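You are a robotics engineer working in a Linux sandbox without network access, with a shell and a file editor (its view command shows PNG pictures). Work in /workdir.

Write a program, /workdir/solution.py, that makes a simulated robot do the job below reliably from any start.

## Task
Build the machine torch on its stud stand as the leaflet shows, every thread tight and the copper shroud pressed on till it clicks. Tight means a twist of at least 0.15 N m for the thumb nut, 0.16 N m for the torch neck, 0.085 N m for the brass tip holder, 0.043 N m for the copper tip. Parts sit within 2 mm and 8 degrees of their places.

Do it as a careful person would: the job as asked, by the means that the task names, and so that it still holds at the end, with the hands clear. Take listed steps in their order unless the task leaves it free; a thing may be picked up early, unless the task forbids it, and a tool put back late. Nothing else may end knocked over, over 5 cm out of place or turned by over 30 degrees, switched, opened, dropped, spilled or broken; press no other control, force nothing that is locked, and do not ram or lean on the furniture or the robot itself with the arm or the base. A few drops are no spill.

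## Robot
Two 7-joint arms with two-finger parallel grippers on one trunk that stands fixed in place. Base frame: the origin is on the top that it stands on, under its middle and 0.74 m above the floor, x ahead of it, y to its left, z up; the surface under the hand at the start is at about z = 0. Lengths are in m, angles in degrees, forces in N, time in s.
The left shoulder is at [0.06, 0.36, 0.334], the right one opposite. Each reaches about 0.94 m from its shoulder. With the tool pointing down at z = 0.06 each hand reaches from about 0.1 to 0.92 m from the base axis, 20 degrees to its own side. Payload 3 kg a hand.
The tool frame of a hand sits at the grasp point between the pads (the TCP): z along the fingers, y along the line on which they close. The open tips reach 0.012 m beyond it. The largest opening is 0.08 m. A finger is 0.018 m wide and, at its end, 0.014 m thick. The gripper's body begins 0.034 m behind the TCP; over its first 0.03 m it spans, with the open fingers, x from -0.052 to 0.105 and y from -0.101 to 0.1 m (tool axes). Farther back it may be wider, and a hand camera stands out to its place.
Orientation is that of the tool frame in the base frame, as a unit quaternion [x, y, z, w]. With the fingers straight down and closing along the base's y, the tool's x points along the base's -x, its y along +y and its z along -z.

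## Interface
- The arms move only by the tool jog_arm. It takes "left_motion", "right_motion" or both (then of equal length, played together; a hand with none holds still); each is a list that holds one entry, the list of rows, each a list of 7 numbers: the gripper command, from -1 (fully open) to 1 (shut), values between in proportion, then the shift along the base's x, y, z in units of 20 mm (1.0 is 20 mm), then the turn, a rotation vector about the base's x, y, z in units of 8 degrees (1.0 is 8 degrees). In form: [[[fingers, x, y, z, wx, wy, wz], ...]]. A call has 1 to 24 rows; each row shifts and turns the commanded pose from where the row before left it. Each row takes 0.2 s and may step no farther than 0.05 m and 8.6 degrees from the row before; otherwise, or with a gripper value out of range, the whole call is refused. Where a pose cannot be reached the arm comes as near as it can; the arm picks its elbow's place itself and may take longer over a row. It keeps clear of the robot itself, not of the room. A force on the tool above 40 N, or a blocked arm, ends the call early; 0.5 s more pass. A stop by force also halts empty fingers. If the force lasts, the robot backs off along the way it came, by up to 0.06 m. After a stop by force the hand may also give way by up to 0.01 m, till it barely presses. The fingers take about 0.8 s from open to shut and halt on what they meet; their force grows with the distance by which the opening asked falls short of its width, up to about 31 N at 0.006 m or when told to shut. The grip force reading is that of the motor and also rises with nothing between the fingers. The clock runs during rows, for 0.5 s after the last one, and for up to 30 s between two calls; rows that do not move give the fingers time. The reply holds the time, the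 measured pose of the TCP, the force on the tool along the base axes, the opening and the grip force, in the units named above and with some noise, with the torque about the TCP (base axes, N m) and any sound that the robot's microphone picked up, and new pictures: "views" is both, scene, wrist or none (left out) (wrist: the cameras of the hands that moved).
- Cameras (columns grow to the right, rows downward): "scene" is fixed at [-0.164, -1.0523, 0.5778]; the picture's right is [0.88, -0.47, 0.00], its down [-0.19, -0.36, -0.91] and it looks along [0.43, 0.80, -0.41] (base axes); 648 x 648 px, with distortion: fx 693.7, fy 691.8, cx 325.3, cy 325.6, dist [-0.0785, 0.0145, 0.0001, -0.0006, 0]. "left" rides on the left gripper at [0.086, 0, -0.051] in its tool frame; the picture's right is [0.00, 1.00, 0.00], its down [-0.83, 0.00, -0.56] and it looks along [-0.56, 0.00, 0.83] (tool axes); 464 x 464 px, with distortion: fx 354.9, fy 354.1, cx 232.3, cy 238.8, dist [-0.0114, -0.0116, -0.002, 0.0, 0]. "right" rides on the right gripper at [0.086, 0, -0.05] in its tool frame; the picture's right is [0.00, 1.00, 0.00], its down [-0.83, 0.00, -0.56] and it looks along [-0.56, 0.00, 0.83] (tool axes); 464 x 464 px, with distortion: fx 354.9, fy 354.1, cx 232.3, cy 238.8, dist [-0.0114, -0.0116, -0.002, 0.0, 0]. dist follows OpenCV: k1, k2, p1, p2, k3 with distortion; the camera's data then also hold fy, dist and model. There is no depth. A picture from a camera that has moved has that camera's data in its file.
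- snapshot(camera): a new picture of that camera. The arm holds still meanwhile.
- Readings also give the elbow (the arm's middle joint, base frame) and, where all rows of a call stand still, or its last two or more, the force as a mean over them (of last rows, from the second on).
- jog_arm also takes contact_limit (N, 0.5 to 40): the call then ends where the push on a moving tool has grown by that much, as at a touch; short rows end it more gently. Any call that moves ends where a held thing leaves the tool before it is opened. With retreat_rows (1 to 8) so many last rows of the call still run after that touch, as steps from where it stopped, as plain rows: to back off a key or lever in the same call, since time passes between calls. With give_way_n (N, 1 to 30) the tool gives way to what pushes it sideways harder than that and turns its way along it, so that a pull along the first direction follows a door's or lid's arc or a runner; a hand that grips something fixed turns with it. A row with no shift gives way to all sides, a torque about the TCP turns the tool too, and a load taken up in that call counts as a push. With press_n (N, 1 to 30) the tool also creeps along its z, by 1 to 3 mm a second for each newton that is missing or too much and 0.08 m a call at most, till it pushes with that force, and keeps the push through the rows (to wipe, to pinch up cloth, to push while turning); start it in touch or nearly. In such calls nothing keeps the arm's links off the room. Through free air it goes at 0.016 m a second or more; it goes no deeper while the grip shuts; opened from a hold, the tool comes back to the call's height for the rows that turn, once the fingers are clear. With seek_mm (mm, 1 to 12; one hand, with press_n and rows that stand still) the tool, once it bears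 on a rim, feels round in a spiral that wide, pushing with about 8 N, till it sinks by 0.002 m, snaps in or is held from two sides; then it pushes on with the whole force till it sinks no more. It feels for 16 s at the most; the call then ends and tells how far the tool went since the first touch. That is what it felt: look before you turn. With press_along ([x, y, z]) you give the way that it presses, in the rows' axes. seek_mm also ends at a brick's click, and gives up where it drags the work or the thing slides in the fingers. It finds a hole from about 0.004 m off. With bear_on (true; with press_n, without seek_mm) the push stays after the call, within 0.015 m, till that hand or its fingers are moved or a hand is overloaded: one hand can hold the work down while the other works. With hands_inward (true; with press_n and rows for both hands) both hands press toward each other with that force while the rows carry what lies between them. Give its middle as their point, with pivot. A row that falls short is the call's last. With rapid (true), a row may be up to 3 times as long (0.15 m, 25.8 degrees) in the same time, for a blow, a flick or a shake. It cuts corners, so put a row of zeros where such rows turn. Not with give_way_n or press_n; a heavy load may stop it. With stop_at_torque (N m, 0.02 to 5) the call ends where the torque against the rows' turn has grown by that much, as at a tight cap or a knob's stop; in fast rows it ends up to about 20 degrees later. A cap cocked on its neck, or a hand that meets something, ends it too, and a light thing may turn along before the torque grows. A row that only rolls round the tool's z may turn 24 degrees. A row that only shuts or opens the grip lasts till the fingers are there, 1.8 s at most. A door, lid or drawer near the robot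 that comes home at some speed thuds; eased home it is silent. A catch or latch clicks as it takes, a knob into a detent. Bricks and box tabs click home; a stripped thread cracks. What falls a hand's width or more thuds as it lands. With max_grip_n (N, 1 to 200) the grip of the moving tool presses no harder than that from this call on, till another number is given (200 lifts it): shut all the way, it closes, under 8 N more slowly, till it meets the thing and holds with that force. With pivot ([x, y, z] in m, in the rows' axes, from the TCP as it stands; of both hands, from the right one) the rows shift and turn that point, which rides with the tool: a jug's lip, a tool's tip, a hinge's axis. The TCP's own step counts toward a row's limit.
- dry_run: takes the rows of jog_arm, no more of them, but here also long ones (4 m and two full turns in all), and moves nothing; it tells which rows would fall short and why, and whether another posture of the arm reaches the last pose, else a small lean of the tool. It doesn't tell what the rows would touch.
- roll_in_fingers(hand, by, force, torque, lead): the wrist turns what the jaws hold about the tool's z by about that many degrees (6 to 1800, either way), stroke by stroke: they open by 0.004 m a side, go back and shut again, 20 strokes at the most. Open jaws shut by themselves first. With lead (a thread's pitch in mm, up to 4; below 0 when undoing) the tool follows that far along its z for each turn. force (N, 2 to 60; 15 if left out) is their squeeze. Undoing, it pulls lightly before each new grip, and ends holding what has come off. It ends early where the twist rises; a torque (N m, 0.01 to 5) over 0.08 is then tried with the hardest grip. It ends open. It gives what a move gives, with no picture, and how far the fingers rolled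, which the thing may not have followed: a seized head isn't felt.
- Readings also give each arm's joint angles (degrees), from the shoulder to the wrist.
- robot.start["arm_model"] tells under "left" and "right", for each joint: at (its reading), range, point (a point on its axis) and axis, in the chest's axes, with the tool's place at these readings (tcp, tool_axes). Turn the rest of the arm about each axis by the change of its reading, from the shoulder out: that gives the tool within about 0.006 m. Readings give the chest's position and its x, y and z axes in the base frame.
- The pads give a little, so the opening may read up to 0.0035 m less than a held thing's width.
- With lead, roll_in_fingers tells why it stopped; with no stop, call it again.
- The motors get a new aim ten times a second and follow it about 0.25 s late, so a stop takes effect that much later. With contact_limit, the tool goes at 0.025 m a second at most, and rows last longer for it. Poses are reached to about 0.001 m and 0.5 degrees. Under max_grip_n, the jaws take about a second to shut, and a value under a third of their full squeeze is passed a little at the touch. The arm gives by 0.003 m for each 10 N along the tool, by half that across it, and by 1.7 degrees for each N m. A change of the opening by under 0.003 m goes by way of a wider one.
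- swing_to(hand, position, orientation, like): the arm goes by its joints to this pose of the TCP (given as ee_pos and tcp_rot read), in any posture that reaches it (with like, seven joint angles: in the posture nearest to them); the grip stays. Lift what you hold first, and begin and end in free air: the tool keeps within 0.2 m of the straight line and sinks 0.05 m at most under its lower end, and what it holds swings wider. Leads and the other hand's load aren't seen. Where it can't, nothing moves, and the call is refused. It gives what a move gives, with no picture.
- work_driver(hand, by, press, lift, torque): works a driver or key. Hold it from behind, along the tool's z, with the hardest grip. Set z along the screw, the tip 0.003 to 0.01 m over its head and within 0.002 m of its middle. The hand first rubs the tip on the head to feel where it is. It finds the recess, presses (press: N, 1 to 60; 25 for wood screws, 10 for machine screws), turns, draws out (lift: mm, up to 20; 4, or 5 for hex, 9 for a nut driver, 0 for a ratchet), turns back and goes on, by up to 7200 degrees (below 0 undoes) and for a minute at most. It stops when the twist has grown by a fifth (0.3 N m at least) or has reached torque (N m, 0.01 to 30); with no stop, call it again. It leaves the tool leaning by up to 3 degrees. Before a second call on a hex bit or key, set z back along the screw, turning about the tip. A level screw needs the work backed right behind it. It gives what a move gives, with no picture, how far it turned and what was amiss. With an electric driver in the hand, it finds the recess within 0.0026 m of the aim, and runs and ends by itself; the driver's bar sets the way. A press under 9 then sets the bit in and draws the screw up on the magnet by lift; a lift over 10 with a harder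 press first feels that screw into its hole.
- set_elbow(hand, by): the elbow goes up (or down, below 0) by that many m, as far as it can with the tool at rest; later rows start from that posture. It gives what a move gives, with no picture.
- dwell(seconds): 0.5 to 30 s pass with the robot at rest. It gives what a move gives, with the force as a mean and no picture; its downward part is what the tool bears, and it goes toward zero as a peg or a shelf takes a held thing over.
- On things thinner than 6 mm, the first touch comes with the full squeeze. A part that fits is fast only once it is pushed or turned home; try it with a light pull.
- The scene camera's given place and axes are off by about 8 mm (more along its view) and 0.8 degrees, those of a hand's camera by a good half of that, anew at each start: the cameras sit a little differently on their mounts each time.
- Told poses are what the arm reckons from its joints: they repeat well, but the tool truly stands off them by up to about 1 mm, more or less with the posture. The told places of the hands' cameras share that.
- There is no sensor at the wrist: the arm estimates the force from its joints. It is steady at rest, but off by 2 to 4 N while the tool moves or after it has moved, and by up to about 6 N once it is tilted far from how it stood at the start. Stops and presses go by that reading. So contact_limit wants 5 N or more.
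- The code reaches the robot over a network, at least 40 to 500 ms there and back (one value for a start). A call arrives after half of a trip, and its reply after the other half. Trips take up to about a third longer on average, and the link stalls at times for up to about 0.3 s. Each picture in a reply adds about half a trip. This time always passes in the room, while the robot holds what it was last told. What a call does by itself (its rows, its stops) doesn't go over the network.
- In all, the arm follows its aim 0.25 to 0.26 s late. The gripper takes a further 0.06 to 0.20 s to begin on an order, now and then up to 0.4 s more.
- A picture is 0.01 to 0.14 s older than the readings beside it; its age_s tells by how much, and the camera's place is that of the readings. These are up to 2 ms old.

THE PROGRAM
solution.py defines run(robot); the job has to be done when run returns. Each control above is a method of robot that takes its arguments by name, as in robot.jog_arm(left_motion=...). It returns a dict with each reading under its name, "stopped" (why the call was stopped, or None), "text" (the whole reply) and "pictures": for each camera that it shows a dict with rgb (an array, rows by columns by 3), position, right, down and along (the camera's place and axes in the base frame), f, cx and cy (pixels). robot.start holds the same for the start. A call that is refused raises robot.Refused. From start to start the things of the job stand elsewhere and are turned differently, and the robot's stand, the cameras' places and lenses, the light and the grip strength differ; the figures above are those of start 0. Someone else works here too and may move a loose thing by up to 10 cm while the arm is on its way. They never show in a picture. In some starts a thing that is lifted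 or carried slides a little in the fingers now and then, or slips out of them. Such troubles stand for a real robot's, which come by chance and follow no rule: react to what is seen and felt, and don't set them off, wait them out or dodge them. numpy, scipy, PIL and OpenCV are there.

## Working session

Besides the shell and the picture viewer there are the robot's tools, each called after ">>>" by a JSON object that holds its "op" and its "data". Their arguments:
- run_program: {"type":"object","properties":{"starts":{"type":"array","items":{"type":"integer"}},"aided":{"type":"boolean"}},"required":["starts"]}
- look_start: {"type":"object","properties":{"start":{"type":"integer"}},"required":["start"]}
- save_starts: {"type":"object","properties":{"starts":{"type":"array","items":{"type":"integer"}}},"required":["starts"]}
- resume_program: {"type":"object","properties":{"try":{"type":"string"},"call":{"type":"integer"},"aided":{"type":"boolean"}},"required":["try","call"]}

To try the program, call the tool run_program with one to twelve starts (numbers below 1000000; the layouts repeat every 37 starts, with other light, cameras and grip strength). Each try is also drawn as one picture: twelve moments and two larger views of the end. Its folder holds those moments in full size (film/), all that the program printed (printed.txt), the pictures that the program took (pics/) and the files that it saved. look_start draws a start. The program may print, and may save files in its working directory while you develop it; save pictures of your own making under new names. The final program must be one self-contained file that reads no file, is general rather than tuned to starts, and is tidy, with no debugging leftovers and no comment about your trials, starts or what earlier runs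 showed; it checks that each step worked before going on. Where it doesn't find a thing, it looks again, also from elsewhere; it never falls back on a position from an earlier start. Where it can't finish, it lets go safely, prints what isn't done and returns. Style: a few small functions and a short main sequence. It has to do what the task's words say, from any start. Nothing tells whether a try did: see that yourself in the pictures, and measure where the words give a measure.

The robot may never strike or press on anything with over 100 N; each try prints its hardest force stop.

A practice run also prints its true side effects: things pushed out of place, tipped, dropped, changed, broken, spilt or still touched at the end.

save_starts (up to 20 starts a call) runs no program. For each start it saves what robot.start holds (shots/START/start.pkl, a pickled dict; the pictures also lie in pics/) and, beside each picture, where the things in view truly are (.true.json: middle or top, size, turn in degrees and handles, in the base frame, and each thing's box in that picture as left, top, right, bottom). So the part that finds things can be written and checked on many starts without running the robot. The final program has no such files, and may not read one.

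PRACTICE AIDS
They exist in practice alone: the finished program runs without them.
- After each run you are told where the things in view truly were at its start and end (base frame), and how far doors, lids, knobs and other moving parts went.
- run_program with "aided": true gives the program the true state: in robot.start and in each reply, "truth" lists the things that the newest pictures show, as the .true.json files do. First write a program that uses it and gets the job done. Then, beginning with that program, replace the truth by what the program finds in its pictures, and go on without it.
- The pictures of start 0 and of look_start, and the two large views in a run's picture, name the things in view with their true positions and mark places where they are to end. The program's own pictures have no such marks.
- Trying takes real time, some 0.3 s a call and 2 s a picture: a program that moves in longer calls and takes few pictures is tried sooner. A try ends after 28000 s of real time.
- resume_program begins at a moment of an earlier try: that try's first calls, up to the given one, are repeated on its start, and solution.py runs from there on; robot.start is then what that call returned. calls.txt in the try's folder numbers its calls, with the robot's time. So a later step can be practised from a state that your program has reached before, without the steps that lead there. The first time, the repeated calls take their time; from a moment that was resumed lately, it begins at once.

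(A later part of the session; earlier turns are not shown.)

```bash
cd /workdir; cat src/c_vision.py
```

```text
# ------------------------------------------------------------------ pictures

EDGE = 0.012   # the change of tone over a pixel that counts as half an edge
DETAIL = 1.5e-4
BLUR = 0.4 * MM
QUARTER = np.array([[0, 1], [-1, 0]], np.float32)


def sample(image, xy, how=cv2.INTER_LINEAR, border=cv2.BORDER_REPLICATE):
    """The image's values at the points (any leading shape)."""
    flat = np.asarray(xy, np.float32).reshape(-1, 2)
    places = np.resize(flat, (math.ceil(max(len(flat), 1) / 200), 200, 2))
    values = cv2.remap(image, places, None, how, borderMode=border)
    return values.reshape(-1, *image.shape[2:])[:len(flat)].reshape(*xy.shape[:-1], *image.shape[2:])


def pixels(image, xy):
    return sample(image, xy, cv2.INTER_NEAREST, cv2.BORDER_CONSTANT)


def hidden(P, eye, things):
    """Which of the points lie behind the things."""
    way, covered = unit(eye - P), np.zeros(len(P), bool)
    for thing in things:
        ahead = np.maximum(((thing.middle - P) * way).sum(1), 0)
        size = thing.shape.size
        if (np.linalg.norm(P + ahead[:, None] * way - thing.middle, axis=1) < size).any():
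            ahead = np.maximum(ahead - size, 1.5 * MM)
            for _ in range(10):
                distance = thing.distance(P + ahead[:, None] * way)
                covered |= distance < -0.2 * MM
                ahead += np.maximum(distance + 0.5 * MM, 1.5 * MM)
    return covered


class View:
    """A picture of a hand's camera, with the camera's corrected pose."""

    def __init__(self, picture, arm):
        self.arm, self.rgb = arm, picture["rgb"]
        self.told = frame(picture["position"], picture["along"], picture["right"])
        self.T = self.told @ arm.mount
        self.focal, self.centre = (picture["f"], picture["fy"]), (picture["cx"], picture["cy"])
        self.dist = [float(k) for k in picture["dist"]]
        self.size = self.rgb.shape[0]
        self.carried = arm.carried
        self.robot = np.full(self.rgb.shape[:2], 9999, np.uint16)   # how many mm away the robot's own body is

    @property
    def eye(self):
        return self.T[:3, 3]

    @cached_property
    def tones(self):
        """Lightness, red against green, and yellow against blue."""
        rgb = cv2.GaussianBlur(self.rgb.astype(np.float32) / np.float32(self.arm.white), (0, 0), 0.7)
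        r, g, b = cv2.split(np.sqrt(rgb + np.float32(0.05)))
        return cv2.merge([(r + g + b) / 3, 1.2 * (r - g), 1.2 * ((r + g) / 2 - b)])

    @cached_property
    def colours(self):
        """For each pixel, the bits of the colours that it may be."""
        light, a, b = cv2.split(cv2.GaussianBlur(self.tones, (0, 0), 0.7))
        image = cv2.merge([np.degrees(np.arctan2(b, a)), np.hypot(a, b) / light, light])
        bits = sum(cv2.inRange(image, *(tuple(map(float, end)) for end in COLOURS[name])) & BIT[name] for name in COLOURS)
        return np.where(self.robot < 9999, bits & (255 - GREYS), bits)

    @cached_property
    def detail(self):
        """From 0 to 1, how much the lightness changes in every direction near each pixel."""
        least = cv2.cornerMinEigenVal(self.tones[..., 0], 9, 3)
        return least / (least + np.float32(DETAIL))

    def unexplained(self, things):
        """The colours that are left when those of the known things are taken out."""
        bits = self.colours.copy()
        for thing in things:
            for solid in thing.shape.solids:
                xy = self.project(apply(thing.T, solid.corners)).round().astype(np.int32)
                low, high = np.clip([xy.min(0) - 3, xy.max(0) + 4], 0, self.size)
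                if (high > low).all():
                    hull, part = cv2.convexHull(xy - low), bits[low[1]:high[1], low[0]:high[0]]
                    gone = 255 if thing.kind == "leaflet" else KIN.get(solid.colour, GREYS)
                    mask = cv2.fillConvexPoly(np.zeros_like(part), hull, gone)
                    part &= ~cv2.polylines(mask, [hull], True, gone | GREYS, 4)
        return bits

    def project(self, P):
        T = inv(self.T).astype(P.dtype)
        x, y, z = np.moveaxis(P @ T[:3, :3].T + T[:3, 3], -1, 0)
        x, y = (np.clip(v / np.maximum(z, 1e-3), -1.3, 1.3) for v in (x, y))
        k1, k2, p1, p2, _ = self.dist
        rr = x * x + y * y
        stretch = 1 + rr * (k1 + rr * k2) + 2 * (p2 * x + p1 * y)
        return np.stack([(x * stretch + rr * p2) * self.focal[0] + self.centre[0],
                         (y * stretch + rr * p1) * self.focal[1] + self.centre[1]], -1)

    def rays(self, xy):
        """The rays through the pixels, in the camera's frame."""
        K = np.array([[self.focal[0], 0, self.centre[0]], [0, self.focal[1], self.centre[1]], [0, 0, 1]])
        flat = cv2.undistortPoints(np.asarray(xy, float).reshape(-1, 1, 2), K, np.array(self.dist))[:, 0]
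        return np.column_stack([flat, np.ones(len(flat))])

    def depth(self, P):
        return np.maximum((P - self.eye) @ self.T[:3, 2], 0.01)

    def shows(self, P, xy=None):
        """Which of the points are in the picture and not behind the robot."""
        xy = self.project(P) if xy is None else xy
        inside = np.abs(xy - self.size / 2) < self.size / 2 - 4
        return inside[..., 0] & inside[..., 1] & (pixels(self.robot, xy) * MM > self.depth(P))

    def outline(self, thing, others=()):
        """The thing's edge points in sight (in the room, in the picture), their normals, and its faces in sight."""
        edges, tangents, skin, colours = thing.shape.seen_from(apply(inv(thing.T), self.eye))
        P = apply(thing.T, np.vstack([edges, skin]))
        xy = self.project(P)
        covers = [*others, *(load for load in self.carried if load.kind != thing.kind)]
        shown = self.shows(P, xy) & ~hidden(P, self.eye, covers)
        a, b = np.flatnonzero(shown[:len(edges)]), shown[len(edges):]
        along = unit(self.project(P[a] + 1e-4 * tangents[a] @ thing.T[:3, :3].T) - xy[a])
        return P[a], xy[a], along @ QUARTER, xy[len(edges):][b], colours[b], shown.mean()

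    def find_edges(self, xy, normals, width):
        """For each point, the offset along its normal to the likeliest edge, and how clear that edge is (0 to 1)."""
        offsets = np.arange(-width - 1, width + 1.01, 0.5)
        line = xy[:, None] + offsets[:, None] * normals[:, None]
        profiles = [sample(self.tones, line + k * (normals @ QUARTER)[:, None]) for k in (-1, 0, 1)]
        profile = sum(profiles) / 3
        slope = np.linalg.norm(profile[:, 2:] - profile[:, :-2], axis=2)
        left, middle, right = slope[:, :-2], slope[:, 1:-1], slope[:, 2:]
        power = np.maximum(middle ** 2 - 0.5 * ((profiles[2] - profiles[0])[:, 2:-2] ** 2).sum(2), 0)   # a crossing edge has none
        offsets = offsets[2:-2]
        merit = power ** 0.25 * (middle >= left) * (middle >= right) * np.exp(-0.7 * (offsets / width) ** 2)
        best = np.arange(len(xy)), merit.argmax(1)
        l, m, r = left[best], middle[best], right[best]
        between = np.clip(0.25 * (l - r) / np.minimum(l - 2 * m + r, -1e-9), -0.3, 0.3)
        return offsets[best[1]] + between, (merit[best] > 0) * power[best] / (power[best] + EDGE ** 2)

    def edge_share(self, xy, normals, tolerance):
        """Which share of an outline lies on edges, in the direction in which it does so least."""
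        offsets, clear = self.find_edges(xy, normals, round(3.4 * tolerance) / 2)
        found = normals.T @ (normals * (clear * np.exp(-(offsets / tolerance) ** 2))[:, None])
        return np.linalg.eigvals(inv(normals.T @ normals + 0.01 * np.eye(2)) @ found).real.min()


# ------------------------------------------------------------------ finding things in pictures

FREE = (20, 20, 20, 20, 20, 20)        # how far a guess may be off: mm along x, y, z and degrees about them
LEVEL = (20, 20, 0.3, 0.001, 0.001, 20)
LIKELY, SURE = 0.22, 0.3               # the least ratings of a thing that is taken to be there, from afar and close by
TRUST = 0.5                            # the trust in a thing that was seen or felt there just now


def leeway(thing, spread, about=None):
    """A matrix whose columns are the shifts and turns that the spread allows, along and about the axes of a pose."""
    about = pose(thing.middle) if about is None else about
    columns = np.kron(np.eye(2), about[:3, :3])
    columns[:3, 3:] = np.cross(about[:3, :3].T, thing.middle - about[:3, 3]).T
    return columns * np.array(spread) * np.repeat([MM, np.pi / 180], 3)


def fit(thing, views, spread=FREE, others=(), about=None, first=None):
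    """The thing moved so that its edges lie on those in the views, beginning with its middle at first."""
    columns, centre, size = leeway(thing, spread, about), pose(thing.shape.middle), thing.shape.size
    prior, start = inv(columns).T @ inv(columns), thing.T @ centre
    T = start if first is None else first
    for width in (14, 9, 6, 6, 4, 3, 2, 2, 1.5)[0 if size > 0.09 else 2 if size > 0.04 else 4:]:
        H, g = prior, prior @ np.r_[start[:3, 3] - T[:3, 3], np.radians(turn_of(start[:3, :3] @ T[:3, :3].T))]
        for view in views:
            P, xy, normals = view.outline(Thing(thing.kind, T @ inv(centre)), others)[:3]
            if len(P) < 5:
                continue
            offsets, clear = view.find_edges(xy, normals, width)
            push = np.column_stack([((view.project(P + 1e-4 * e) - xy) * normals).sum(1) * 1e4 for e in np.eye(3)])
            swell = (push * (P - T[:3, 3])).sum(1) * BLUR / size   # an outline may seem a little too large or too small
            J = np.column_stack([push, np.cross(P - T[:3, 3], push), offsets, swell])
            sums = J.T @ (J * (clear / (1 + (offsets / (0.35 * width)) ** 2))[:, None])
            sums -= np.outer(sums[7], sums[7]) / (sums[7, 7] + 1)
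            H, g = H + sums[:6, :6], g + sums[:6, 6]
        T = nudged(T, np.linalg.solve(H, g))
    return Thing(thing.kind, T @ inv(centre))


def rate(thing, views, others=(), trust=0.0):
    """How well the views bear the thing out, from 0 to 1, by its edges and, the less it is trusted, by its colours."""
    sums, weight = np.zeros(3), 0
    for view in views:
        _, xy, normals, faces, bits, share = view.outline(thing, others)
        if len(xy) > 4 and len(faces) > 2:
            edge = view.edge_share(xy, normals, max(1.2, 0.5 * MM * view.focal[0] / view.depth(thing.middle)))
            halo = view.project(apply(thing.T, thing.shape.halo(apply(inv(thing.T), view.eye))))
            left = view.unexplained(others)
            colour = 0.35 * (pixels(view.colours, faces) & bits > 0) + 0.65 * (pixels(left, faces) & bits > 0)
            sums += share * np.array([edge, trust + (1 - trust) * colour.mean(), np.mean(pixels(left, halo) & thing.shape.hues > 0)])
            weight += share
    return merit(*sums / max(weight, 0.01)) * min(1, weight / np.clip(0.6 * len(views), 0.6, 1.4))


def clash(thing, others):
    """Which share of the thing would lie in the table or in another thing."""
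    inside = apply(thing.T, thing.shape.skin - 2.5 * MM * thing.shape.normals)
    return max(np.mean(distances < 0) for distances in [inside[:, 2]] + [other.distance(inside, 0.01) for other in others])


def merit(edge, colour, spill):
    return edge * np.minimum(1, colour / 0.8) ** 0.7 * (1 - spill) ** 1.5


def glance(shape, T, sights, blur):
    """A quick, rough rating of many poses of the shape's middle."""
    sums = weight = 0
    for view, colours in sights:
        toward = np.einsum("nij,ni->nj", T[:, :3, :3], view.eye - T[:, :3, 3])
        used, index = np.unique((toward @ OUTLOOKS.T).argmax(1), return_inverse=True)
        points, bits = (np.array(part)[index] for part in zip(*map(shape.outlook, used)))
        P = apply(T.astype(np.float32), points)
        xy = view.project(P)
        shown = view.shows(P[:, :48], xy[:, :48])
        along = xy[:, 48:96] - xy[:, :48]
        width = max(1.2, float(blur * view.focal[0] / view.depth(T[0, :3, 3])))
        normals = along @ QUARTER * (width / (np.hypot(along[..., :1], along[..., 1:]) + 1e-6))
        step = sample(view.tones, xy[:, :48] + normals) - sample(view.tones, xy[:, :48] - normals)
        step = np.einsum("nij,nij->ni", step, step)
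        seen = pixels(colours, xy[:, 96:])
        sums = sums + np.array([(shown * step / (step + (EDGE * (2.25 + 0.75 * width)) ** 2)).mean(1),
                                (seen[:, :32] & bits > 0).mean(1), (seen[:, 32:] & shape.hues > 0).mean(1)])
        weight = weight + shown.mean(1)
    return merit(*np.minimum(1, sums / np.maximum(weight, min(len(sights), 1.6))))


def track(thing, views, spread, others, about=None):
    """The thing found again, and rated, where it may have moved by about the spread."""
    rng, best = np.random.default_rng(0), thing.T @ pose(thing.shape.middle)
    sights = [(view, view.unexplained(others)) for view in views]
    for scale in (1.5, 0.6, 0.25):
        steps = scale * rng.normal(0, 1, (200, 6)) @ leeway(thing, spread, about).T * (np.arange(200) > 0)[:, None]
        T = pose(best[:3, 3] + steps[:, :3], Rotation.from_rotvec(steps[:, 3:]).as_matrix() @ best[:3, :3])
        best = T[glance(thing.shape, T, sights, 0.3 * scale * max(spread[:3]) * MM).argmax()]
    options = [fit(thing, views, spread, others, about, first) for first in (None, best)]
    for option in options:
        option.score = rate(option, views, others, TRUST)
    return options[int(options[1].score > 1.1 * options[0].score)]


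def spots(shape, sights, places):
    """Of the places, those where two or more views show a patch of the shape's colours, the best first."""
    bits = np.bitwise_or.reduce(shape.colours[shape.colours != BIT["white"]])
    small_and_grey = not shape.hues and shape.round
    total, count = np.zeros((2, len(places)))
    for view, colours in sights:
        xy = view.project(places)
        shown = view.shows(places, xy)
        if shown.any():
            mask = (colours & GREYS > 0) * view.detail if small_and_grey else (colours & bits > 0).astype(np.float32)
            size = 1 + round(0.8 * shape.width * view.focal[0] / np.median(view.depth(places[shown])))
            patch = cv2.blur(mask, (size, size)) - 0.8 * cv2.blur(mask, (4 * size, 4 * size))
            total[shown] += np.sqrt(sample(patch, xy[shown]).clip(0))
            count += shown
    evidence = (total / (count + 0.2)) ** 2 * (count > 1)
    least = max(0.03, 0.2 * evidence.max(initial=0))
    while evidence.max(initial=0) > least:
        spot = places[evidence.argmax()]
        evidence[np.linalg.norm((places - spot) * [1, 1, 0.4], axis=1) < max(min(1.7 * shape.radius, 0.06), 0.7 * shape.height)] = 0
        yield spot


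def lowering(shape, spot, things):
    """A function that lowers poses of the shape's middle onto the table or the level things near the spot."""
    cells = (np.arange(100) - 50) * 2 * MM
    floor, heights = grid(spot[1] + cells, spot[0] + cells, [0])[:, [1, 0, 2]], np.zeros(100 * 100, np.float32)
    for thing in things:
        if thing.axis[2] > 0.99 and thing.distance(spot[None], 0.1)[0] < 0.08:
            local = apply(inv(thing.T), floor) * [1, 1, 0]
            for solid in thing.shape.solids:
                over = solid.distance(local + (solid.z0 + solid.z1) / 2 * UP) < -1.5 * MM
                heights[over] = np.maximum(heights[over], thing.T[2, 3] + solid.z1)
    feet = (shape.edges[::1 + len(shape.edges) // 60] - shape.middle) * [1, 1, shape.height / np.ptp(shape.edges[:, 2])]

    def lower(T):
        P = apply(T, feet)
        under = pixels(heights.reshape(100, 100), (P[..., :2] - spot[:2]) / (2 * MM) + 50)
        return shifted(T, (under - P[..., 2]).max(1)[:, None] * UP)
    return lower


def attitudes(kind):
    """The ways in which a thing of that kind may rest, and which of them are level."""
    if kind in FIXTURES:
        tilts = [(0, 0, yaw) for yaw in range(0, 360, 12)]
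    elif kind in PLATES:
        tilts = [(tilt, way, yaw) for tilt, way in ((0, 0), (20, 0), (20, 90), (20, 180), (20, 270)) for yaw in range(0, 180, 15)]
    else:
        ends = (0,) if kind in TWO_ENDED else (0, 180)
        tilts = [(end, 0, yaw) for end in ends for yaw in range(0, 60, 60 if SHAPES[kind].round else 20)]
        tilts += [(tilt, 90, yaw) for tilt in (90, 72, 108)[:3 if kind in LONG_PARTS else 1] for yaw in range(0, 180 * len(ends), 15)]
        tilts += [(abs(end - tilt), 0, yaw + tilt) for end in ends for tilt in (30, 60) for yaw in range(0, 360, 60)]
    tilt, way, yaw = np.array(tilts, float).T
    return turn(UP, yaw + way) @ turn(Y, tilt) @ turn(UP, -way), tilt % 90 == 0


def climb(kind, spot, sights, others):
    """The few likeliest resting poses of the middle near the spot: the best of a grid, bettered by ever smaller steps."""
    shape, rng = SHAPES[kind], np.random.default_rng(0)
    lower = lowering(shape, spot, [] if kind in FIXTURES else others)
    R, level = attitudes(kind)
    shift = 0.11 * shape.width
    offsets = grid(np.arange(-2, 3), np.arange(-2, 3), [0]) * 1.4 * shift + np.linspace(-0.4, 0.4, 25)[rng.permutation(25), None] * (
        R[:, None, :, 2] * max(0, shape.height - shape.width) + R[:, None, :, 0] * (2 * shape.radius - shape.width) * (kind in PLATES))
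    T = pose(spot + offsets, R[:, None])
    for keep in (20, 16, 12, 9, 7, 5, 4, 4):
        T = lower(T.reshape(-1, 4, 4)).reshape(T.shape)
        ratings = glance(shape, T.reshape(-1, 4, 4), sights, 0.6 * shift).reshape(T.shape[:2])
        order = np.argsort(-ratings.max(1) * np.where(level, 1, 0.9))[:keep]
        best, level = T[order, ratings.argmax(1)[order]], level[order]
        steps = rng.normal(0, 1, (len(best), 16, 6)) * shift * np.repeat([1, 1.5 / shape.size], 3) * (np.arange(16) > 0)[:, None]
        steps[level, :, 3:5] = 0
        R = Rotation.from_rotvec(steps[..., 3:].reshape(-1, 3)).as_matrix().reshape(-1, 16, 3, 3)
        T = pose(best[:, None, :3, 3] + steps[..., :3], R @ best[:, None, :3, :3])
        shift = max(0.66 * shift, 0.3 * MM)
    return best


def levelled(thing):
    """The thing turned about its middle till it stands or lies level."""
    tilt, middle = angle(thing.axis, UP), pose(thing.shape.middle)
    slant = unit(np.cross(UP, thing.axis)) * math.radians(90 * round(tilt / 90) - tilt)
    return Thing(thing.kind, nudged(thing.T @ middle, np.r_[0, 0, 0, slant]) @ inv(middle))


def refit(thing, views, others):
    """The thing fitted to the views and rated: level, unless it clearly fits better at a slant."""
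    options = []
    if angle(thing.axis, levelled(thing).axis) < 15:
        options.append((fit(levelled(thing), views, LEVEL), 1.4 if thing.kind in FIXTURES else 1))
    if thing.kind not in FIXTURES:
        options.append((fit(thing, views), 0.9))
    for option, odds in options:
        option.score = rate(option, views, others) * odds * max(0, 1 - 4 * clash(option, others))
    return max((option for option, _ in options), key=lambda option: option.score)


def settle_on(kind, middles, views, others):
    """The best thing that comes of these poses of its middle, or of turning the best of them about."""
    shape = SHAPES[kind]
    distinct = [T for i, T in enumerate(middles) if not any(
        np.linalg.norm(T[:3, 3] - U[:3, 3]) < 2 * MM and angle(T[:3, 2], U[:3, 2]) < 10
        and (shape.round or angle(T[:3, 0], U[:3, 0]) < 5) for U in middles[:i])]
    things = [refit(Thing(kind, T @ pose(-shape.middle)), views, others) for T in distinct[:3]]
    flips = [turn(UP, a) for a in (90, 180, 270)] if kind in FIXTURES else [turn(X, 180)] * (kind not in PLATES + TWO_ENDED)
    for _ in range(2 if kind in FIXTURES else 1):
        best = max(things, key=lambda thing: thing.score)
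        things += [refit(Thing(kind, best.T @ pose(shape.middle, R) @ pose(-shape.middle)), views, others) for R in flips]
    return max(things, key=lambda thing: thing.score)


def nearest_views(views, point):
    return sorted((view for view in views if view.shows(point[None])[0]), key=lambda view: np.linalg.norm(view.eye - point))[:4]


def candidates(kind, views, known, tries):
    """Things of that kind that the views may show besides the known ones."""
    shape, sights = SHAPES[kind], {view: view.unexplained(known) for view in views}
    step = max(3 * MM, shape.width / 8)
    heights = [0.01] if kind in FIXTURES else np.arange(0.006, max(shape.height / 2, shape.width / 2) + 0.02, 0.01)
    eyes = np.array([view.eye for view in views])
    places = grid(np.arange(0.06, 0.62, step), np.arange(eyes[:, 1].min() - 0.2, eyes[:, 1].max() + 0.2, step), heights)
    places = places.astype(np.float32)
    for spot, _ in zip(spots(shape, sights.items(), places), range(tries)):
        close = nearest_views(views, spot)
        near = [thing for thing in known if thing.distance(spot[None], 0.2)[0] < 0.1 + shape.radius]
        yield settle_on(kind, climb(kind, spot, [(view, sights[view]) for view in close], near), close, near)


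def lacking(kind, known):
    return COUNTS.get(kind, 1) - sum(thing.kind == kind for thing in known)


def take_stock(views, known, mistaken=()):
    """Adds to the known things those missing ones that the views show. Where kinds compete, the best fit wins."""
    def worth(thing):
        return thing.score / (1 + any(m.kind == thing.kind and apart(m.T, thing.T)[0] < 0.015 for m in mistaken))

    for group in (FIXTURES, FIXTURES, PLATES, LONG_PARTS, SMALL_PARTS, PARTS):
        found = [thing for kind in group if lacking(kind, known)
                 for thing in candidates(kind, views, known, lacking(kind, known) + 2 + 2 * (not SHAPES[kind].hues))]
        while found := [thing for thing in found if lacking(thing.kind, known) and worth(thing) > LIKELY]:
            known.append(max(found, key=worth))
            found.remove(known[-1])
            for i, thing in enumerate(found):
                if known[-1].distance(thing.middle[None], 0.2)[0] < thing.shape.size + 0.02:
                    found[i] = refit(thing, nearest_views(views, thing.middle), known)
```

```bash
cd /workdir; cat src/e_eyes.py src/f_plan.py
```

```text
# ------------------------------------------------------------------ looking

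CAMERA = frame([0.0861, 0, -0.0501], [-0.5626, 0, 0.8267], [0, 1, 0])   # in the tool frame


def sight(bearing, dip):
    return heading(bearing) * math.cos(math.radians(dip)) - UP * math.sin(math.radians(dip))


def viewpoint(target, bearing, dip, distance, roll=0):
    """The tool pose whose camera looks at the target along that bearing and dip."""
    along = sight(bearing, dip)
    return frame(target - distance * along, along, turn(along, roll) @ heading(bearing + 90)) @ inv(CAMERA)


def look(arm):
    """A picture of the arm's camera, with the robot's own parts masked."""
    view = View(arm.cell.call("snapshot", camera=arm.side)["pictures"][arm.side], arm)
    bodies = [each.body(each.q, each.gap, each.T) for each in arm.cell.arms]
    P = np.vstack([middles[0] for middles, _ in bodies] + [POST_BALLS[:, :3]])
    radii = np.concatenate([radii for _, radii in bodies] + [POST_BALLS[:, 3]])
    local = apply(inv(view.T), P)
    for i in np.argsort(-local[:, 2]):
        (x, y, depth), radius = local[i], radii[i]
        if depth > 1.3 * radius and max(abs(x), abs(y)) < 0.7 * depth + radius:
            centre = view.project(P[i]).round().astype(int).tolist()
            cv2.circle(view.robot, centre, round((radius + MM) * view.focal[0] / depth), round(depth / MM), -1)
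    return view


def marks(view):
    """Rays (camera frame) and descriptors of the marks of print in the view."""
    green = cv2.GaussianBlur(view.rgb[..., 1].astype(np.float32), (0, 0), 0.7)
    grey = np.clip(green * 150 / np.percentile(green, 90), 0, 255).astype(np.uint8)
    points, descriptors = cv2.SIFT_create(contrastThreshold=0.02, enable_precise_upscale=True).detectAndCompute(
        grey, (view.robot == 9999).astype(np.uint8))
    if len(points) < 2:
        return np.zeros((0, 3)), np.zeros((0, 128), np.float32)
    return view.rays([p.pt for p in points]), descriptors


def shared_marks(a, b):
    """Rays of the marks on one plane that both views show."""
    pairs = [(m[0].queryIdx, m[0].trainIdx) for m in cv2.BFMatcher().knnMatch(a[1], b[1], k=2)
             if len(m) == 2 and m[0].distance < 0.75 * m[1].distance]
    if len(pairs) < 20:
        return np.zeros((2, 0, 3))
    rays = np.array([a[0][[i for i, _ in pairs]], b[0][[j for _, j in pairs]]])
    good = cv2.findHomography(rays[0, :, :2].copy(), rays[1, :, :2].copy(), cv2.RANSAC, 1 / 355)[1][:, 0] > 0
    return rays[:, good & (good.sum() >= 18)]


def solve_print(views, matches, arms):
    """Corrects the cameras' mounts so that the print lies on one plane in all views. Gives its points and normal."""
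    def on_plane(x):
        mounts = {arm: nudged(np.eye(4), x[6 * k:6 * k + 6]) for k, arm in enumerate(arms)}
        cameras = [view.told @ mounts[view.arm] for view in views]
        points, errors = [], [x[:12] / np.tile(np.repeat([0.01, 0.02], 3), 2)]
        for i, j, (a, b) in matches:
            rays, eye = a @ cameras[i][:3, :3].T, cameras[i][:3, 3]
            points.append(eye + rays * ((1 - eye @ x[12:]) / (rays @ x[12:]))[:, None])
            seen = apply(inv(cameras[j]), points[-1])
            errors.append(355 * (seen[:, :2] / seen[:, 2:] - b[:, :2]).ravel() * min(1, 6 / math.sqrt(len(a))))
        return np.concatenate(errors), np.vstack(points), mounts

    x = least_squares(lambda x: on_plane(x)[0], np.r_[np.zeros(12), 1.9, 0, -1], loss="soft_l1", x_scale="jac").x
    _, points, mounts = on_plane(x)
    for arm in arms:
        arm.mount = mounts[arm]
    for view in views:
        view.T = view.told @ view.arm.mount
    return points, unit(x[12:])


def read_leaflet(cell):
    """Both cameras look at the leaflet from all round: that tells how they sit on the hands, and where it stands."""
    views, found, matches = [], [], []
    target = np.array([0.58, 0.0, 0.12])
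    for arm in cell.arms:
        arm.other.make_room(target)
        outward = np.sign(arm.foot[1])
        for bearing, dip, distance, roll, aside in ((0, 40, 0.42, 0, 0), (-25, 40, 0.40, 70, 0), (10, 45, 0.27, 0, 0.08),
                                                    (-35, 45, 0.30, -70, -0.08), (0, 50, 0.26, 90, -0.08),
                                                    (20, 40, 0.38, -90, 0.05), (-10, 62, 0.3, 180, 0)):
            goals = [viewpoint(target + [0, aside * outward, 0], bearing * outward, dip + more, distance + back, roll * outward)
                     for more in (0, 10, 20) for back in (0, 0.05, 0.1)]
            if arm.go_to_any(goals, np.arange(9) / 2) is None:
                continue
            views.append(look(arm))
            found.append(marks(views[-1]))
            matches += [(len(found) - 1, j, shared_marks(found[-1], found[j])) for j in range(len(found) - 1)]
            matches = [match for match in matches if match[2].size]
            if len(views) <= 3 and matches:
                rays = matches[-1][2][0] @ views[matches[-1][0]].T[:3, :3].T
                eye = views[matches[-1][0]].eye
                target[1] = np.median(eye[1] + rays[:, 1] * (target[0] - eye[0]) / rays[:, 0])
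    if any(sum(views[i].arm is arm for i, _, _ in matches) < 4 for arm in cell.arms):
        raise Failed("the leaflet is not in sight")
    points, normal = solve_print(views, matches, cell.arms)
    across = unit(np.cross(UP, normal))
    middle = np.median(points, axis=0)
    middle += across * (np.percentile(points @ across, [0.5, 99.5]).mean() - middle @ across)
    slope = np.cross(normal, across)
    return Thing("leaflet", frame(middle + slope * (0.13 - middle[2]) / slope[2], normal, slope))


def table_colour(views):
    """The commonest colour in the views."""
    rgb = np.concatenate([view.rgb[:340:4, ::4].reshape(-1, 3) for view in views]) + 1.0
    colour = np.median(rgb, axis=0)
    for tolerance in (0.3, 0.15, 0.1, 0.07):
        off = np.log(rgb / colour)
        colour = np.median(rgb[(np.ptp(off, axis=1) < tolerance) & (np.abs(off[:, 1]) < 0.4)], axis=0)
    return colour


def look_at(arm, target, bearing, dip, distance):
    """A view of the target from about that side, as a list; empty if the arm finds no place for it."""
    options = grid(np.array([0, -25, 25]), np.array([0, -12, 12]), np.array([0, 0.04]), np.arange(0, 360, 45))
    goals = [viewpoint(target, bearing + b, dip + d, distance + back, roll) for b, d, back, roll in options]
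    return [] if arm.go_to_any(goals, np.abs(options) @ [0.04, 0.08, 20, 0]) is None else [look(arm)]


def survey(cell, offset=0.0):
    """Pictures of the whole table top, in two rows."""
    stops = [(0.39, y, 0) for y in (0.08, 0.24, 0.4, 0.56)] + [(0.22, y, 180) for y in (0.64, 0.48, 0.32, 0.16, 0)]
    views = []
    for arm in sorted(cell.arms, key=lambda arm: -arm.q[0]):
        arm.other.make_room(arm.foot * 0.2 + 0.3 * X)
        own = [view for x, y, bearing in stops
               for view in look_at(arm, np.array([x, y * np.sign(arm.foot[1]) + offset, 0.01]), bearing, 66, 0.29)]
        arm.white = table_colour(own) if arm.white is None else arm.white
        views += own
    return views


def look_across(arm):
    """A view with the hand rolled to one side, as a list; empty if there is no room for that."""
    q, aim = arm.q, arm.aim
    for degrees in (80, -80, 45, -45):
        aside = q + degrees * np.eye(7)[6]
        if arm.chain.slack(aside) > 4 and arm.margin(aside)[0] > -0.014 and arm.leg_is_clear(q, aside) and arm.travel(aside):
            view = look(arm)
            arm.travel(q)
            arm.slide(aim)
            return [view]
    return []


def views_round(cell, point, distance, count=2, others=()):
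    """Pictures of the point from different sides, taken by the arm that is best placed for it."""
    options = grid(np.arange(0, 360, 30), np.array([54, 66, 78]), np.array([0, 0.04, 0.12]), np.array([0, 180]))
    goals = np.array([viewpoint(point, bearing, dip, distance + back, roll) for bearing, dip, back, roll in options])
    probes = point + 0.01 * np.vstack([np.eye(3), -np.eye(3)[:2]])
    costs = options @ [0, 0.04, 25, 0.005] + [6 * hidden(probes, (goal @ CAMERA)[:3, 3], others).mean() for goal in goals]
    views, free = [], np.ones(len(options), bool)
    for arm in sorted(cell.arms, key=lambda arm: arm.unease(point)):
        arm.other.make_room(point)
        while len(views) < count and (k := arm.go_to_any(goals[free], costs[free])) is not None:
            views.append(look(arm))
            free &= np.abs((options[:, 0] - options[free][k, 0] + 180) % 360 - 180) > 75
        if len(views) == count:
            break
    return views


def refresh(cell, views, target=None):
    """Brings what is known of the loose parts up to date with the views."""
    for thing in sorted(cell.loose, key=lambda thing: thing is not target):
        others = cell.around(thing)
        middles = [thing.T @ pose(thing.shape.middle)]
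        if thing is target:
            middles += list(climb(thing.kind, thing.middle, [(view, view.unexplained(others)) for view in views], others))
        elif sum(view.outline(thing, others)[-1] > 0.6 for view in views) < 2:
            continue
        seen = settle_on(thing.kind, middles, views, others)
        note('   refresh', thing.kind, thing is target, round(seen.score, 2), (seen.middle * 1000).round(1), ((seen.middle - thing.middle) * 1000).round(1), round(angle(seen.axis, UP)), off_truth(cell, seen))
        if seen.score > (SURE if thing is target else LIKELY):
            thing.T, thing.score = seen.T, seen.score
        else:
            cell.things.remove(thing)
            cell.mistaken.append(thing)
            cell.last_seen = thing.middle * [1, 1, 0]
    take_stock(views, cell.things, cell.mistaken)


def inspect(cell, thing):
    """Measures a loose part from close by."""
    views = views_round(cell, thing.middle, 0.145 + thing.shape.size, 2, cell.around(thing))
    if len(views) < 2:
        raise Mishap(f"no hand gets a view of the {thing.kind}")
    refresh(cell, views, thing)
    if thing not in cell.things:
        raise Mishap(f"the {thing.kind} is not where it was")


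def find(cell, kind):
    """A loose part of that kind. If none is known, it is looked for: where one went missing, then everywhere."""
    for offset in (None, 0.08, -0.04, 0.0):
        if any(thing.kind == kind for thing in cell.loose):
            break
        if offset is not None:
            refresh(cell, survey(cell, offset))
        elif cell.last_seen is not None:
            refresh(cell, views_round(cell, cell.last_seen, 0.3, 3))
    found = [thing for thing in cell.loose if thing.kind == kind]
    if not found:
        raise Failed(f"no {kind} is in sight")
    return max(found, key=lambda thing: thing.score)

# ------------------------------------------------------------------ planning

DOWN = np.diag([-1.0, 1, -1])   # the axes of a tool that points down
STANDOFF = 0.075                # from here a hand goes straight to a part
HOLD = np.dtype([("T", float, (4, 4)), ("width", float), ("pitch", float), ("cost", float)])   # T: the tool in the part's frame


def opening_for(kind):
    return SHAPES[kind].width + 9 * MM


def backed(tools, by):
    return tools @ pose([0, 0, -by])


def tilt_of(tools):
    return np.degrees(np.arccos(np.clip(-tools[..., 2, 2], -1, 1)))


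def band_holds(shape, band):
    """The ways to hold a part by one of its solids."""
    step = max(1, round((band.z1 - band.z0) / MM / 8)) * MM
    asides = np.array([0, -14, 14, -30, 30] if band.a else [0, -5, 5] if band.r0 < 6 * MM else [0, -4, 4]) * MM
    pitch, x, z = grid(np.arange(-170, 181, 10), asides, np.arange(band.z0 - 3 * MM, band.z1 + 4 * MM, step)).T
    T = backed(pose(np.column_stack([x, 0 * x, z]), turn(Y, pitch) @ DOWN), 4 * MM)
    line = np.arange(band.z0 + 0.25 * MM, band.z1, 0.5 * MM)
    on_pad = (line[:, None] * UP + (np.clip(x, -band.a, band.a)[:, None] * X - T[:, :3, 3])[:, None]) @ T[:, :3, :3]
    inside = np.minimum(9 * MM - np.abs(on_pad[..., 0]), 10 * MM - np.abs(on_pad[..., 2] - 2 * MM))
    touch = np.clip(inside / (3 * MM), 0, 1)
    length = touch.sum(1) / 2   # mm of the band that lie well on the pads
    lever = np.hypot(touch @ line / np.maximum(touch.sum(1), 1) - shape.height / 2, x * (band.a > 0))
    width = 2 * (band.b + band.r0)
    cost = np.maximum(0, 12 - length) / 6 + lever / 0.04 + 2 * (1 - width / shape.width) + np.abs(x) * 100 * (band.a == 0)
    hand = gripper_balls(width)
    P = apply(T, hand[:, :3])
    margins = np.where(hand[:, 3] > 0.01, 4 * MM, -0.5 * MM)
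    clear = (shape.distance(P) - hand[:, 3] > margins).all(1) & (length > 3.5)
    for wider in (solid for solid in shape.solids if solid.b + solid.r0 > band.b + band.r0 + MM):
        clear &= (wider.distance(P) - hand[:, 3]).min(1) > 1.5 * MM
    return np.array(list(zip(T, [width] * len(T), pitch, cost)), HOLD)[clear]


@lru_cache(maxsize=None)
def holds(kind):
    shape = SHAPES[kind]
    bands = [s for s in shape.solids if s.r0 == s.r1 and s.x == 0 and (s.a > 0) == (kind in PLATES) and s.r0 > 4 * MM]
    return np.sort(np.concatenate([band_holds(shape, band) for band in bands]), order="cost")


def symmetries(kind):
    """The turns about its middle that leave a part as it is."""
    shape = SHAPES[kind]
    yaws = turn(UP, np.arange(0, 360, 180 if kind in PLATES else 15 if shape.round else 60))
    R = np.concatenate([yaws, yaws @ turn(X, 180)]) if kind in TWO_ENDED else yaws
    return pose(shape.middle, R) @ pose(-shape.middle)


def hand_room(cell, tools, opening, skip):
    """What speaks against the open hand going to each of the tool poses; infinite where it has no room."""
    cost = np.zeros(len(tools))
    for back, least, weight in ((0, 0.4, 0.1), (7, 1, 0.25), (18, 1.5, 0.1), (35, 2, 0.05), (55, 2, 0.05)):
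        left = np.flatnonzero(np.isfinite(cost))
        if len(left):
            gap = cell.hand_gap(backed(tools[left], back * MM), opening, skip, 6 * MM) / MM
            cost[left] += np.where(gap < least, np.inf, weight * (6 - gap))
    return cost


def reachable(cell, arms, tools, starts, costs, opening, skip):
    """Those tool poses that have room and are in reach, the best first: (cost, index, arm, posture at its start)."""
    order = np.argsort(costs)[:min(np.isfinite(costs).sum(), 4000)]
    pool = []
    for some in np.split(order, [n for n in (100, 300, 700, 1500, 2500) if n < len(order)]):
        room = hand_room(cell, tools[some], opening, skip)
        ceiling = costs[some].max(initial=0) + 3
        some, room = some[np.isfinite(room)], room[np.isfinite(room)]
        for arm in arms if len(some) else ():
            index, Q, effort = arm.ways_in(tools[some], starts[some], opening)
            pool += zip(costs[some[index]] + room[index] + effort, some[index], [arm] * len(Q), Q)
        pool.sort(key=lambda way: way[0])
        while pool and pool[0][0] < ceiling:
            yield pool.pop(0)
    yield from pool


def awkwardness(tools):
    """What speaks against setting a part down with the tool at these slants."""
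    tilt = tilt_of(tools)
    return np.where(tilt > 100, np.inf, np.minimum(tilt / 12, 2 + tilt / 90))


def placing_holds(cell, kind, options, seats, skip):
    """Those holds by which the part can be set down on one of the seats, with that in their cost."""
    tools = (seats[::1 + len(seats) // 13, None] @ options["T"]).reshape(-1, 4, 4)
    cost = awkwardness(tools)
    cost[cost < np.inf] += hand_room(cell, tools[cost < np.inf], opening_for(kind), skip)
    options = options.copy()
    options["cost"] += cost.reshape(-1, max(len(options), 1)).min(0, initial=np.inf)
    return np.sort(options[np.isfinite(options["cost"])], order="cost")


def taking_holds(cell, kind, seats, skip=()):
    """The best few holds of each pitch for a hand that takes the part over to set it on one of the seats."""
    options = placing_holds(cell, kind, holds(kind)[tilt_of(seats[0] @ holds(kind)["T"]) < 35], seats, skip)
    rank = np.array([(options["pitch"][:i] == pitch).sum() for i, pitch in enumerate(options["pitch"])])
    return options[np.argsort(rank + 0.1 * options["cost"])[:40]]


def clear_height(cell, seat, kind):
    """How far above the seat a part is clear of the things round it."""
    near = [thing for thing in cell.things if thing.distance(seat[None, :3, 3], 0.2)[0] < SHAPES[kind].radius + 0.05]
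    bottom = Thing(kind, seat).box[0][2]
    return max([0] + [thing.box[1][2] - bottom for thing in near if thing.kind in PARTS + FIXTURES]) + 0.022


def lookout(tools, height):
    """Where a tool waits, over its place, so that its camera sees the place."""
    return shifted(tools, height * UP - 0.05 * np.sin(np.radians(tilt_of(tools)))[..., None] ** 2 * tools[..., :3, 2])


def ways_to_put(arm, load, seats, skip=(), count=5):
    """Ways to set down a part that is held like the load, the best first: (posture at the lookout, seat)."""
    tools = seats @ inv(load.T)
    starts = lookout(tools, clear_height(arm.cell, seats[0], load.kind))
    ways = reachable(arm.cell, [arm], tools, starts, awkwardness(tools) + arm.cell.whim(len(tools)), opening_for(load.kind), skip)
    return [(posture, seats[k]) for _, (_, k, _, posture) in zip(range(count), ways)]


def hands_gap(giver, giver_opening, takers, taker_opening):
    """The gap between one hand and another, for each pose of the other."""
    a, b = (gripper_balls(opening).astype(np.float32) for opening in (giver_opening, taker_opening))
    return ball_gap(apply((inv(giver) @ takers).astype(np.float32), b[:, :3]), b[:, 3], a[:, :3], a[:, 3])


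def partners(kind, giver, options):
    """Those holds (with T in the part's frame) by which one hand can take the part from another, and their turns."""
    opening, S = opening_for(kind), symmetries(kind)
    turns, index = np.repeat(S, len(options), 0), np.tile(np.arange(len(options)), len(S))
    takers = options[index]
    for giver_back, taker_back in ((0, 0), (0, 10), (10, 0), (0, 25), (25, 0), (0, 50)):
        gap = hands_gap(backed(giver, giver_back * MM), opening, backed(turns @ takers["T"], taker_back * MM), opening)
        takers["cost"] += np.maximum(0, 6 * MM - gap) * 100
        takers, turns = takers[gap > 1.5 * MM], turns[gap > 1.5 * MM]
        if not len(takers):
            break
    order = np.argsort(takers["cost"])
    return takers[order], turns[order]


def plan_pick(cell, thing, seats, skip):
    """The best way to take up the part, for the seats if any: (cost, arm, posture, the part's pose turned to suit, hold)."""
    kind, poses = thing.kind, thing.T @ symmetries(thing.kind)
    options = holds(kind)[(tilt_of(poses[:, None] @ holds(kind)["T"]) < 50).any(0)]
    direct, takers = options, options[:0]
    if seats is not None:
        direct, takers = placing_holds(cell, kind, options, seats, skip), taking_holds(cell, kind, seats, skip)
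        options["cost"] += takers["cost"].min(initial=np.inf) + 6
        options = np.concatenate([direct, options])

    @lru_cache(maxsize=None)
    def leads_on(arm, h):
        if h >= len(direct):
            return len(partners(kind, options["T"][h], takers)[0])
        return seats is None or ways_to_put(arm, Thing(kind, inv(options["T"][h])), seats, skip, 1)

    tools = (poses[:, None] @ options["T"]).reshape(-1, 4, 4)
    costs = np.tile(options["cost"], len(poses)) + (tilt_of(tools) / 30) ** 2 + cell.whim(len(tools))
    costs[(tilt_of(tools) > 50) | (apply(tools, [[-0.009, 0, 0.012], [0.009, 0, 0.012]])[..., 2].min(1) < 0)] = np.inf
    for cost, k, arm, posture in reachable(cell, cell.arms, tools, backed(tools, STANDOFF), costs, opening_for(kind), skip):
        s, h = divmod(k, len(options))
        if leads_on(arm, h):
            return cost, arm, posture, poses[s], options[h]
        if leads_on.cache_info().currsize > 100:
            break
    return None


def meetings(giver, between, count=150):
    """Poses of the giving tool, all over the space between the arms, with the taking tool at between from it."""
    rng, toward = np.random.default_rng(0), unit(giver.other.foot - giver.foot)
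    spread = angle(UP, between[:3, 2])
    points = rng.uniform([0.24, -0.14, 0.16], [0.42, 0.14, 0.34], (count, 3))
    normal = unit(np.cross(UP, between[:3, 2]) + 1e-6 * X)
    own = np.column_stack([np.cross(normal, UP), normal, UP])
    R = (turn(UP, rng.uniform(-50, 50, count)) @ turn(toward, rng.uniform(-25, 25, count))
         @ turn(np.cross(toward, UP), spread * rng.uniform(0.4, 0.9, count)) @ frame(0 * UP, -UP, -toward)[:3, :3] @ own.T)
    return pose(points, R)


def plan_handover(giver, seats):
    """Ways for the other hand to take the load, the best first: (postures of giver and taker, the load turned, hold)."""
    cell, taker, kind = giver.cell, giver.other, giver.load.kind
    options, turns = partners(kind, inv(giver.load.T), taking_holds(cell, kind, seats))
    ways = []
    for hold, load in list(zip(options, giver.load.T @ turns))[:12]:
        between = load @ hold["T"]
        tools = meetings(giver, between, 60)
        index, QA = giver.chain.postures(tools)
        keep = giver.margin(QA, taker.rest(tools[0, :3, 3])) > 0 if len(QA) else []
        index, QA = index[keep], QA[keep]
        for i, QB, effort in zip(*taker.ways_in(tools @ between, backed(tools @ between, STANDOFF), opening_for(kind))):
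            for qa in QA[index == i]:
                cost = hold["cost"] + effort + giver.effort(qa[None])[0] + tools[i, 2, 3] * 6 + tilt_of(tools[i] @ between) / 40
                ways.append((cost, qa, QB, load, hold))
        if len(ways) > 100:
            break
    for _, qa, qb, load, hold in sorted(ways, key=lambda way: way[0])[:60]:
        if taker.margin(qb, qa)[0] > 0:
            yield qa, qb, load, hold


def in_the_way(cell, thing, margin):
    """The loose parts that come nearer than the margin to the thing on its way up."""
    P = apply(thing.T, thing.shape.skin) + np.array([3, 7, 13, 22, 35])[:, None, None] * MM * UP
    return [other for other in cell.loose if other is not thing and other.distance(P).min() < margin]


def free_seats(cell, thing):
    """Poses in which the part, slanted as it is, can rest on the table or a board, well clear of everything."""
    radius = np.linalg.norm((apply(thing.T, thing.shape.corners) - thing.middle)[:, :2], axis=1).max()
    ys = [other.T[1, 3] for other in cell.things]
    xs, ys = np.arange(0.08, 0.58, 0.004), np.arange(min(ys + [-0.44]), max(ys + [0.44]), 0.004)
    points = grid(xs, ys, np.array([6, 16, 24, 36, 50]) * MM).reshape(len(xs), len(ys), 5, 3)
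    filled = cell.distance(points, [thing], 0.004) < 0.002
    on_board = filled[..., 0] & (cell.distance(points[..., 0, :], [t for t in cell.things if "board" not in t.kind]) < -0.002)
    room = np.array([cv2.distanceTransform(np.pad(mask & ~filled[..., 1:].any(-1), 1).astype(np.uint8), cv2.DIST_L2, 5)[1:-1, 1:-1]
                     for mask in (~filled[..., 0], on_board)]) * 0.004 - radius
    level = points[..., 0, :] * [1, 1, 0]
    cost = np.linalg.norm(level - thing.middle, axis=-1) * 3 + np.maximum(0, 0.035 - room) * 150
    for point, reach in [(cell.built[0].T[:3, 3], 0.14 + radius)] + [(arm.foot, 0.24) for arm in cell.arms]:
        cost += np.maximum(0, reach - np.linalg.norm(level - point, axis=-1)) * 100
    cost += np.maximum(0, level[..., 0] - 0.44) * 50 + np.where(room < 4 * MM, np.inf, 0) + cell.whim(cost.size).reshape(cost.shape)
    floor, i, j = np.unravel_index(cost.argmin(), cost.shape)
    spot = level[i, j] + (floor * 12 * MM - thing.box[0][2]) * UP
    return pose(spot, turn(UP, np.arange(0, 360, 30))) @ shifted(thing.T, -thing.middle * [1, 1, 0])
```

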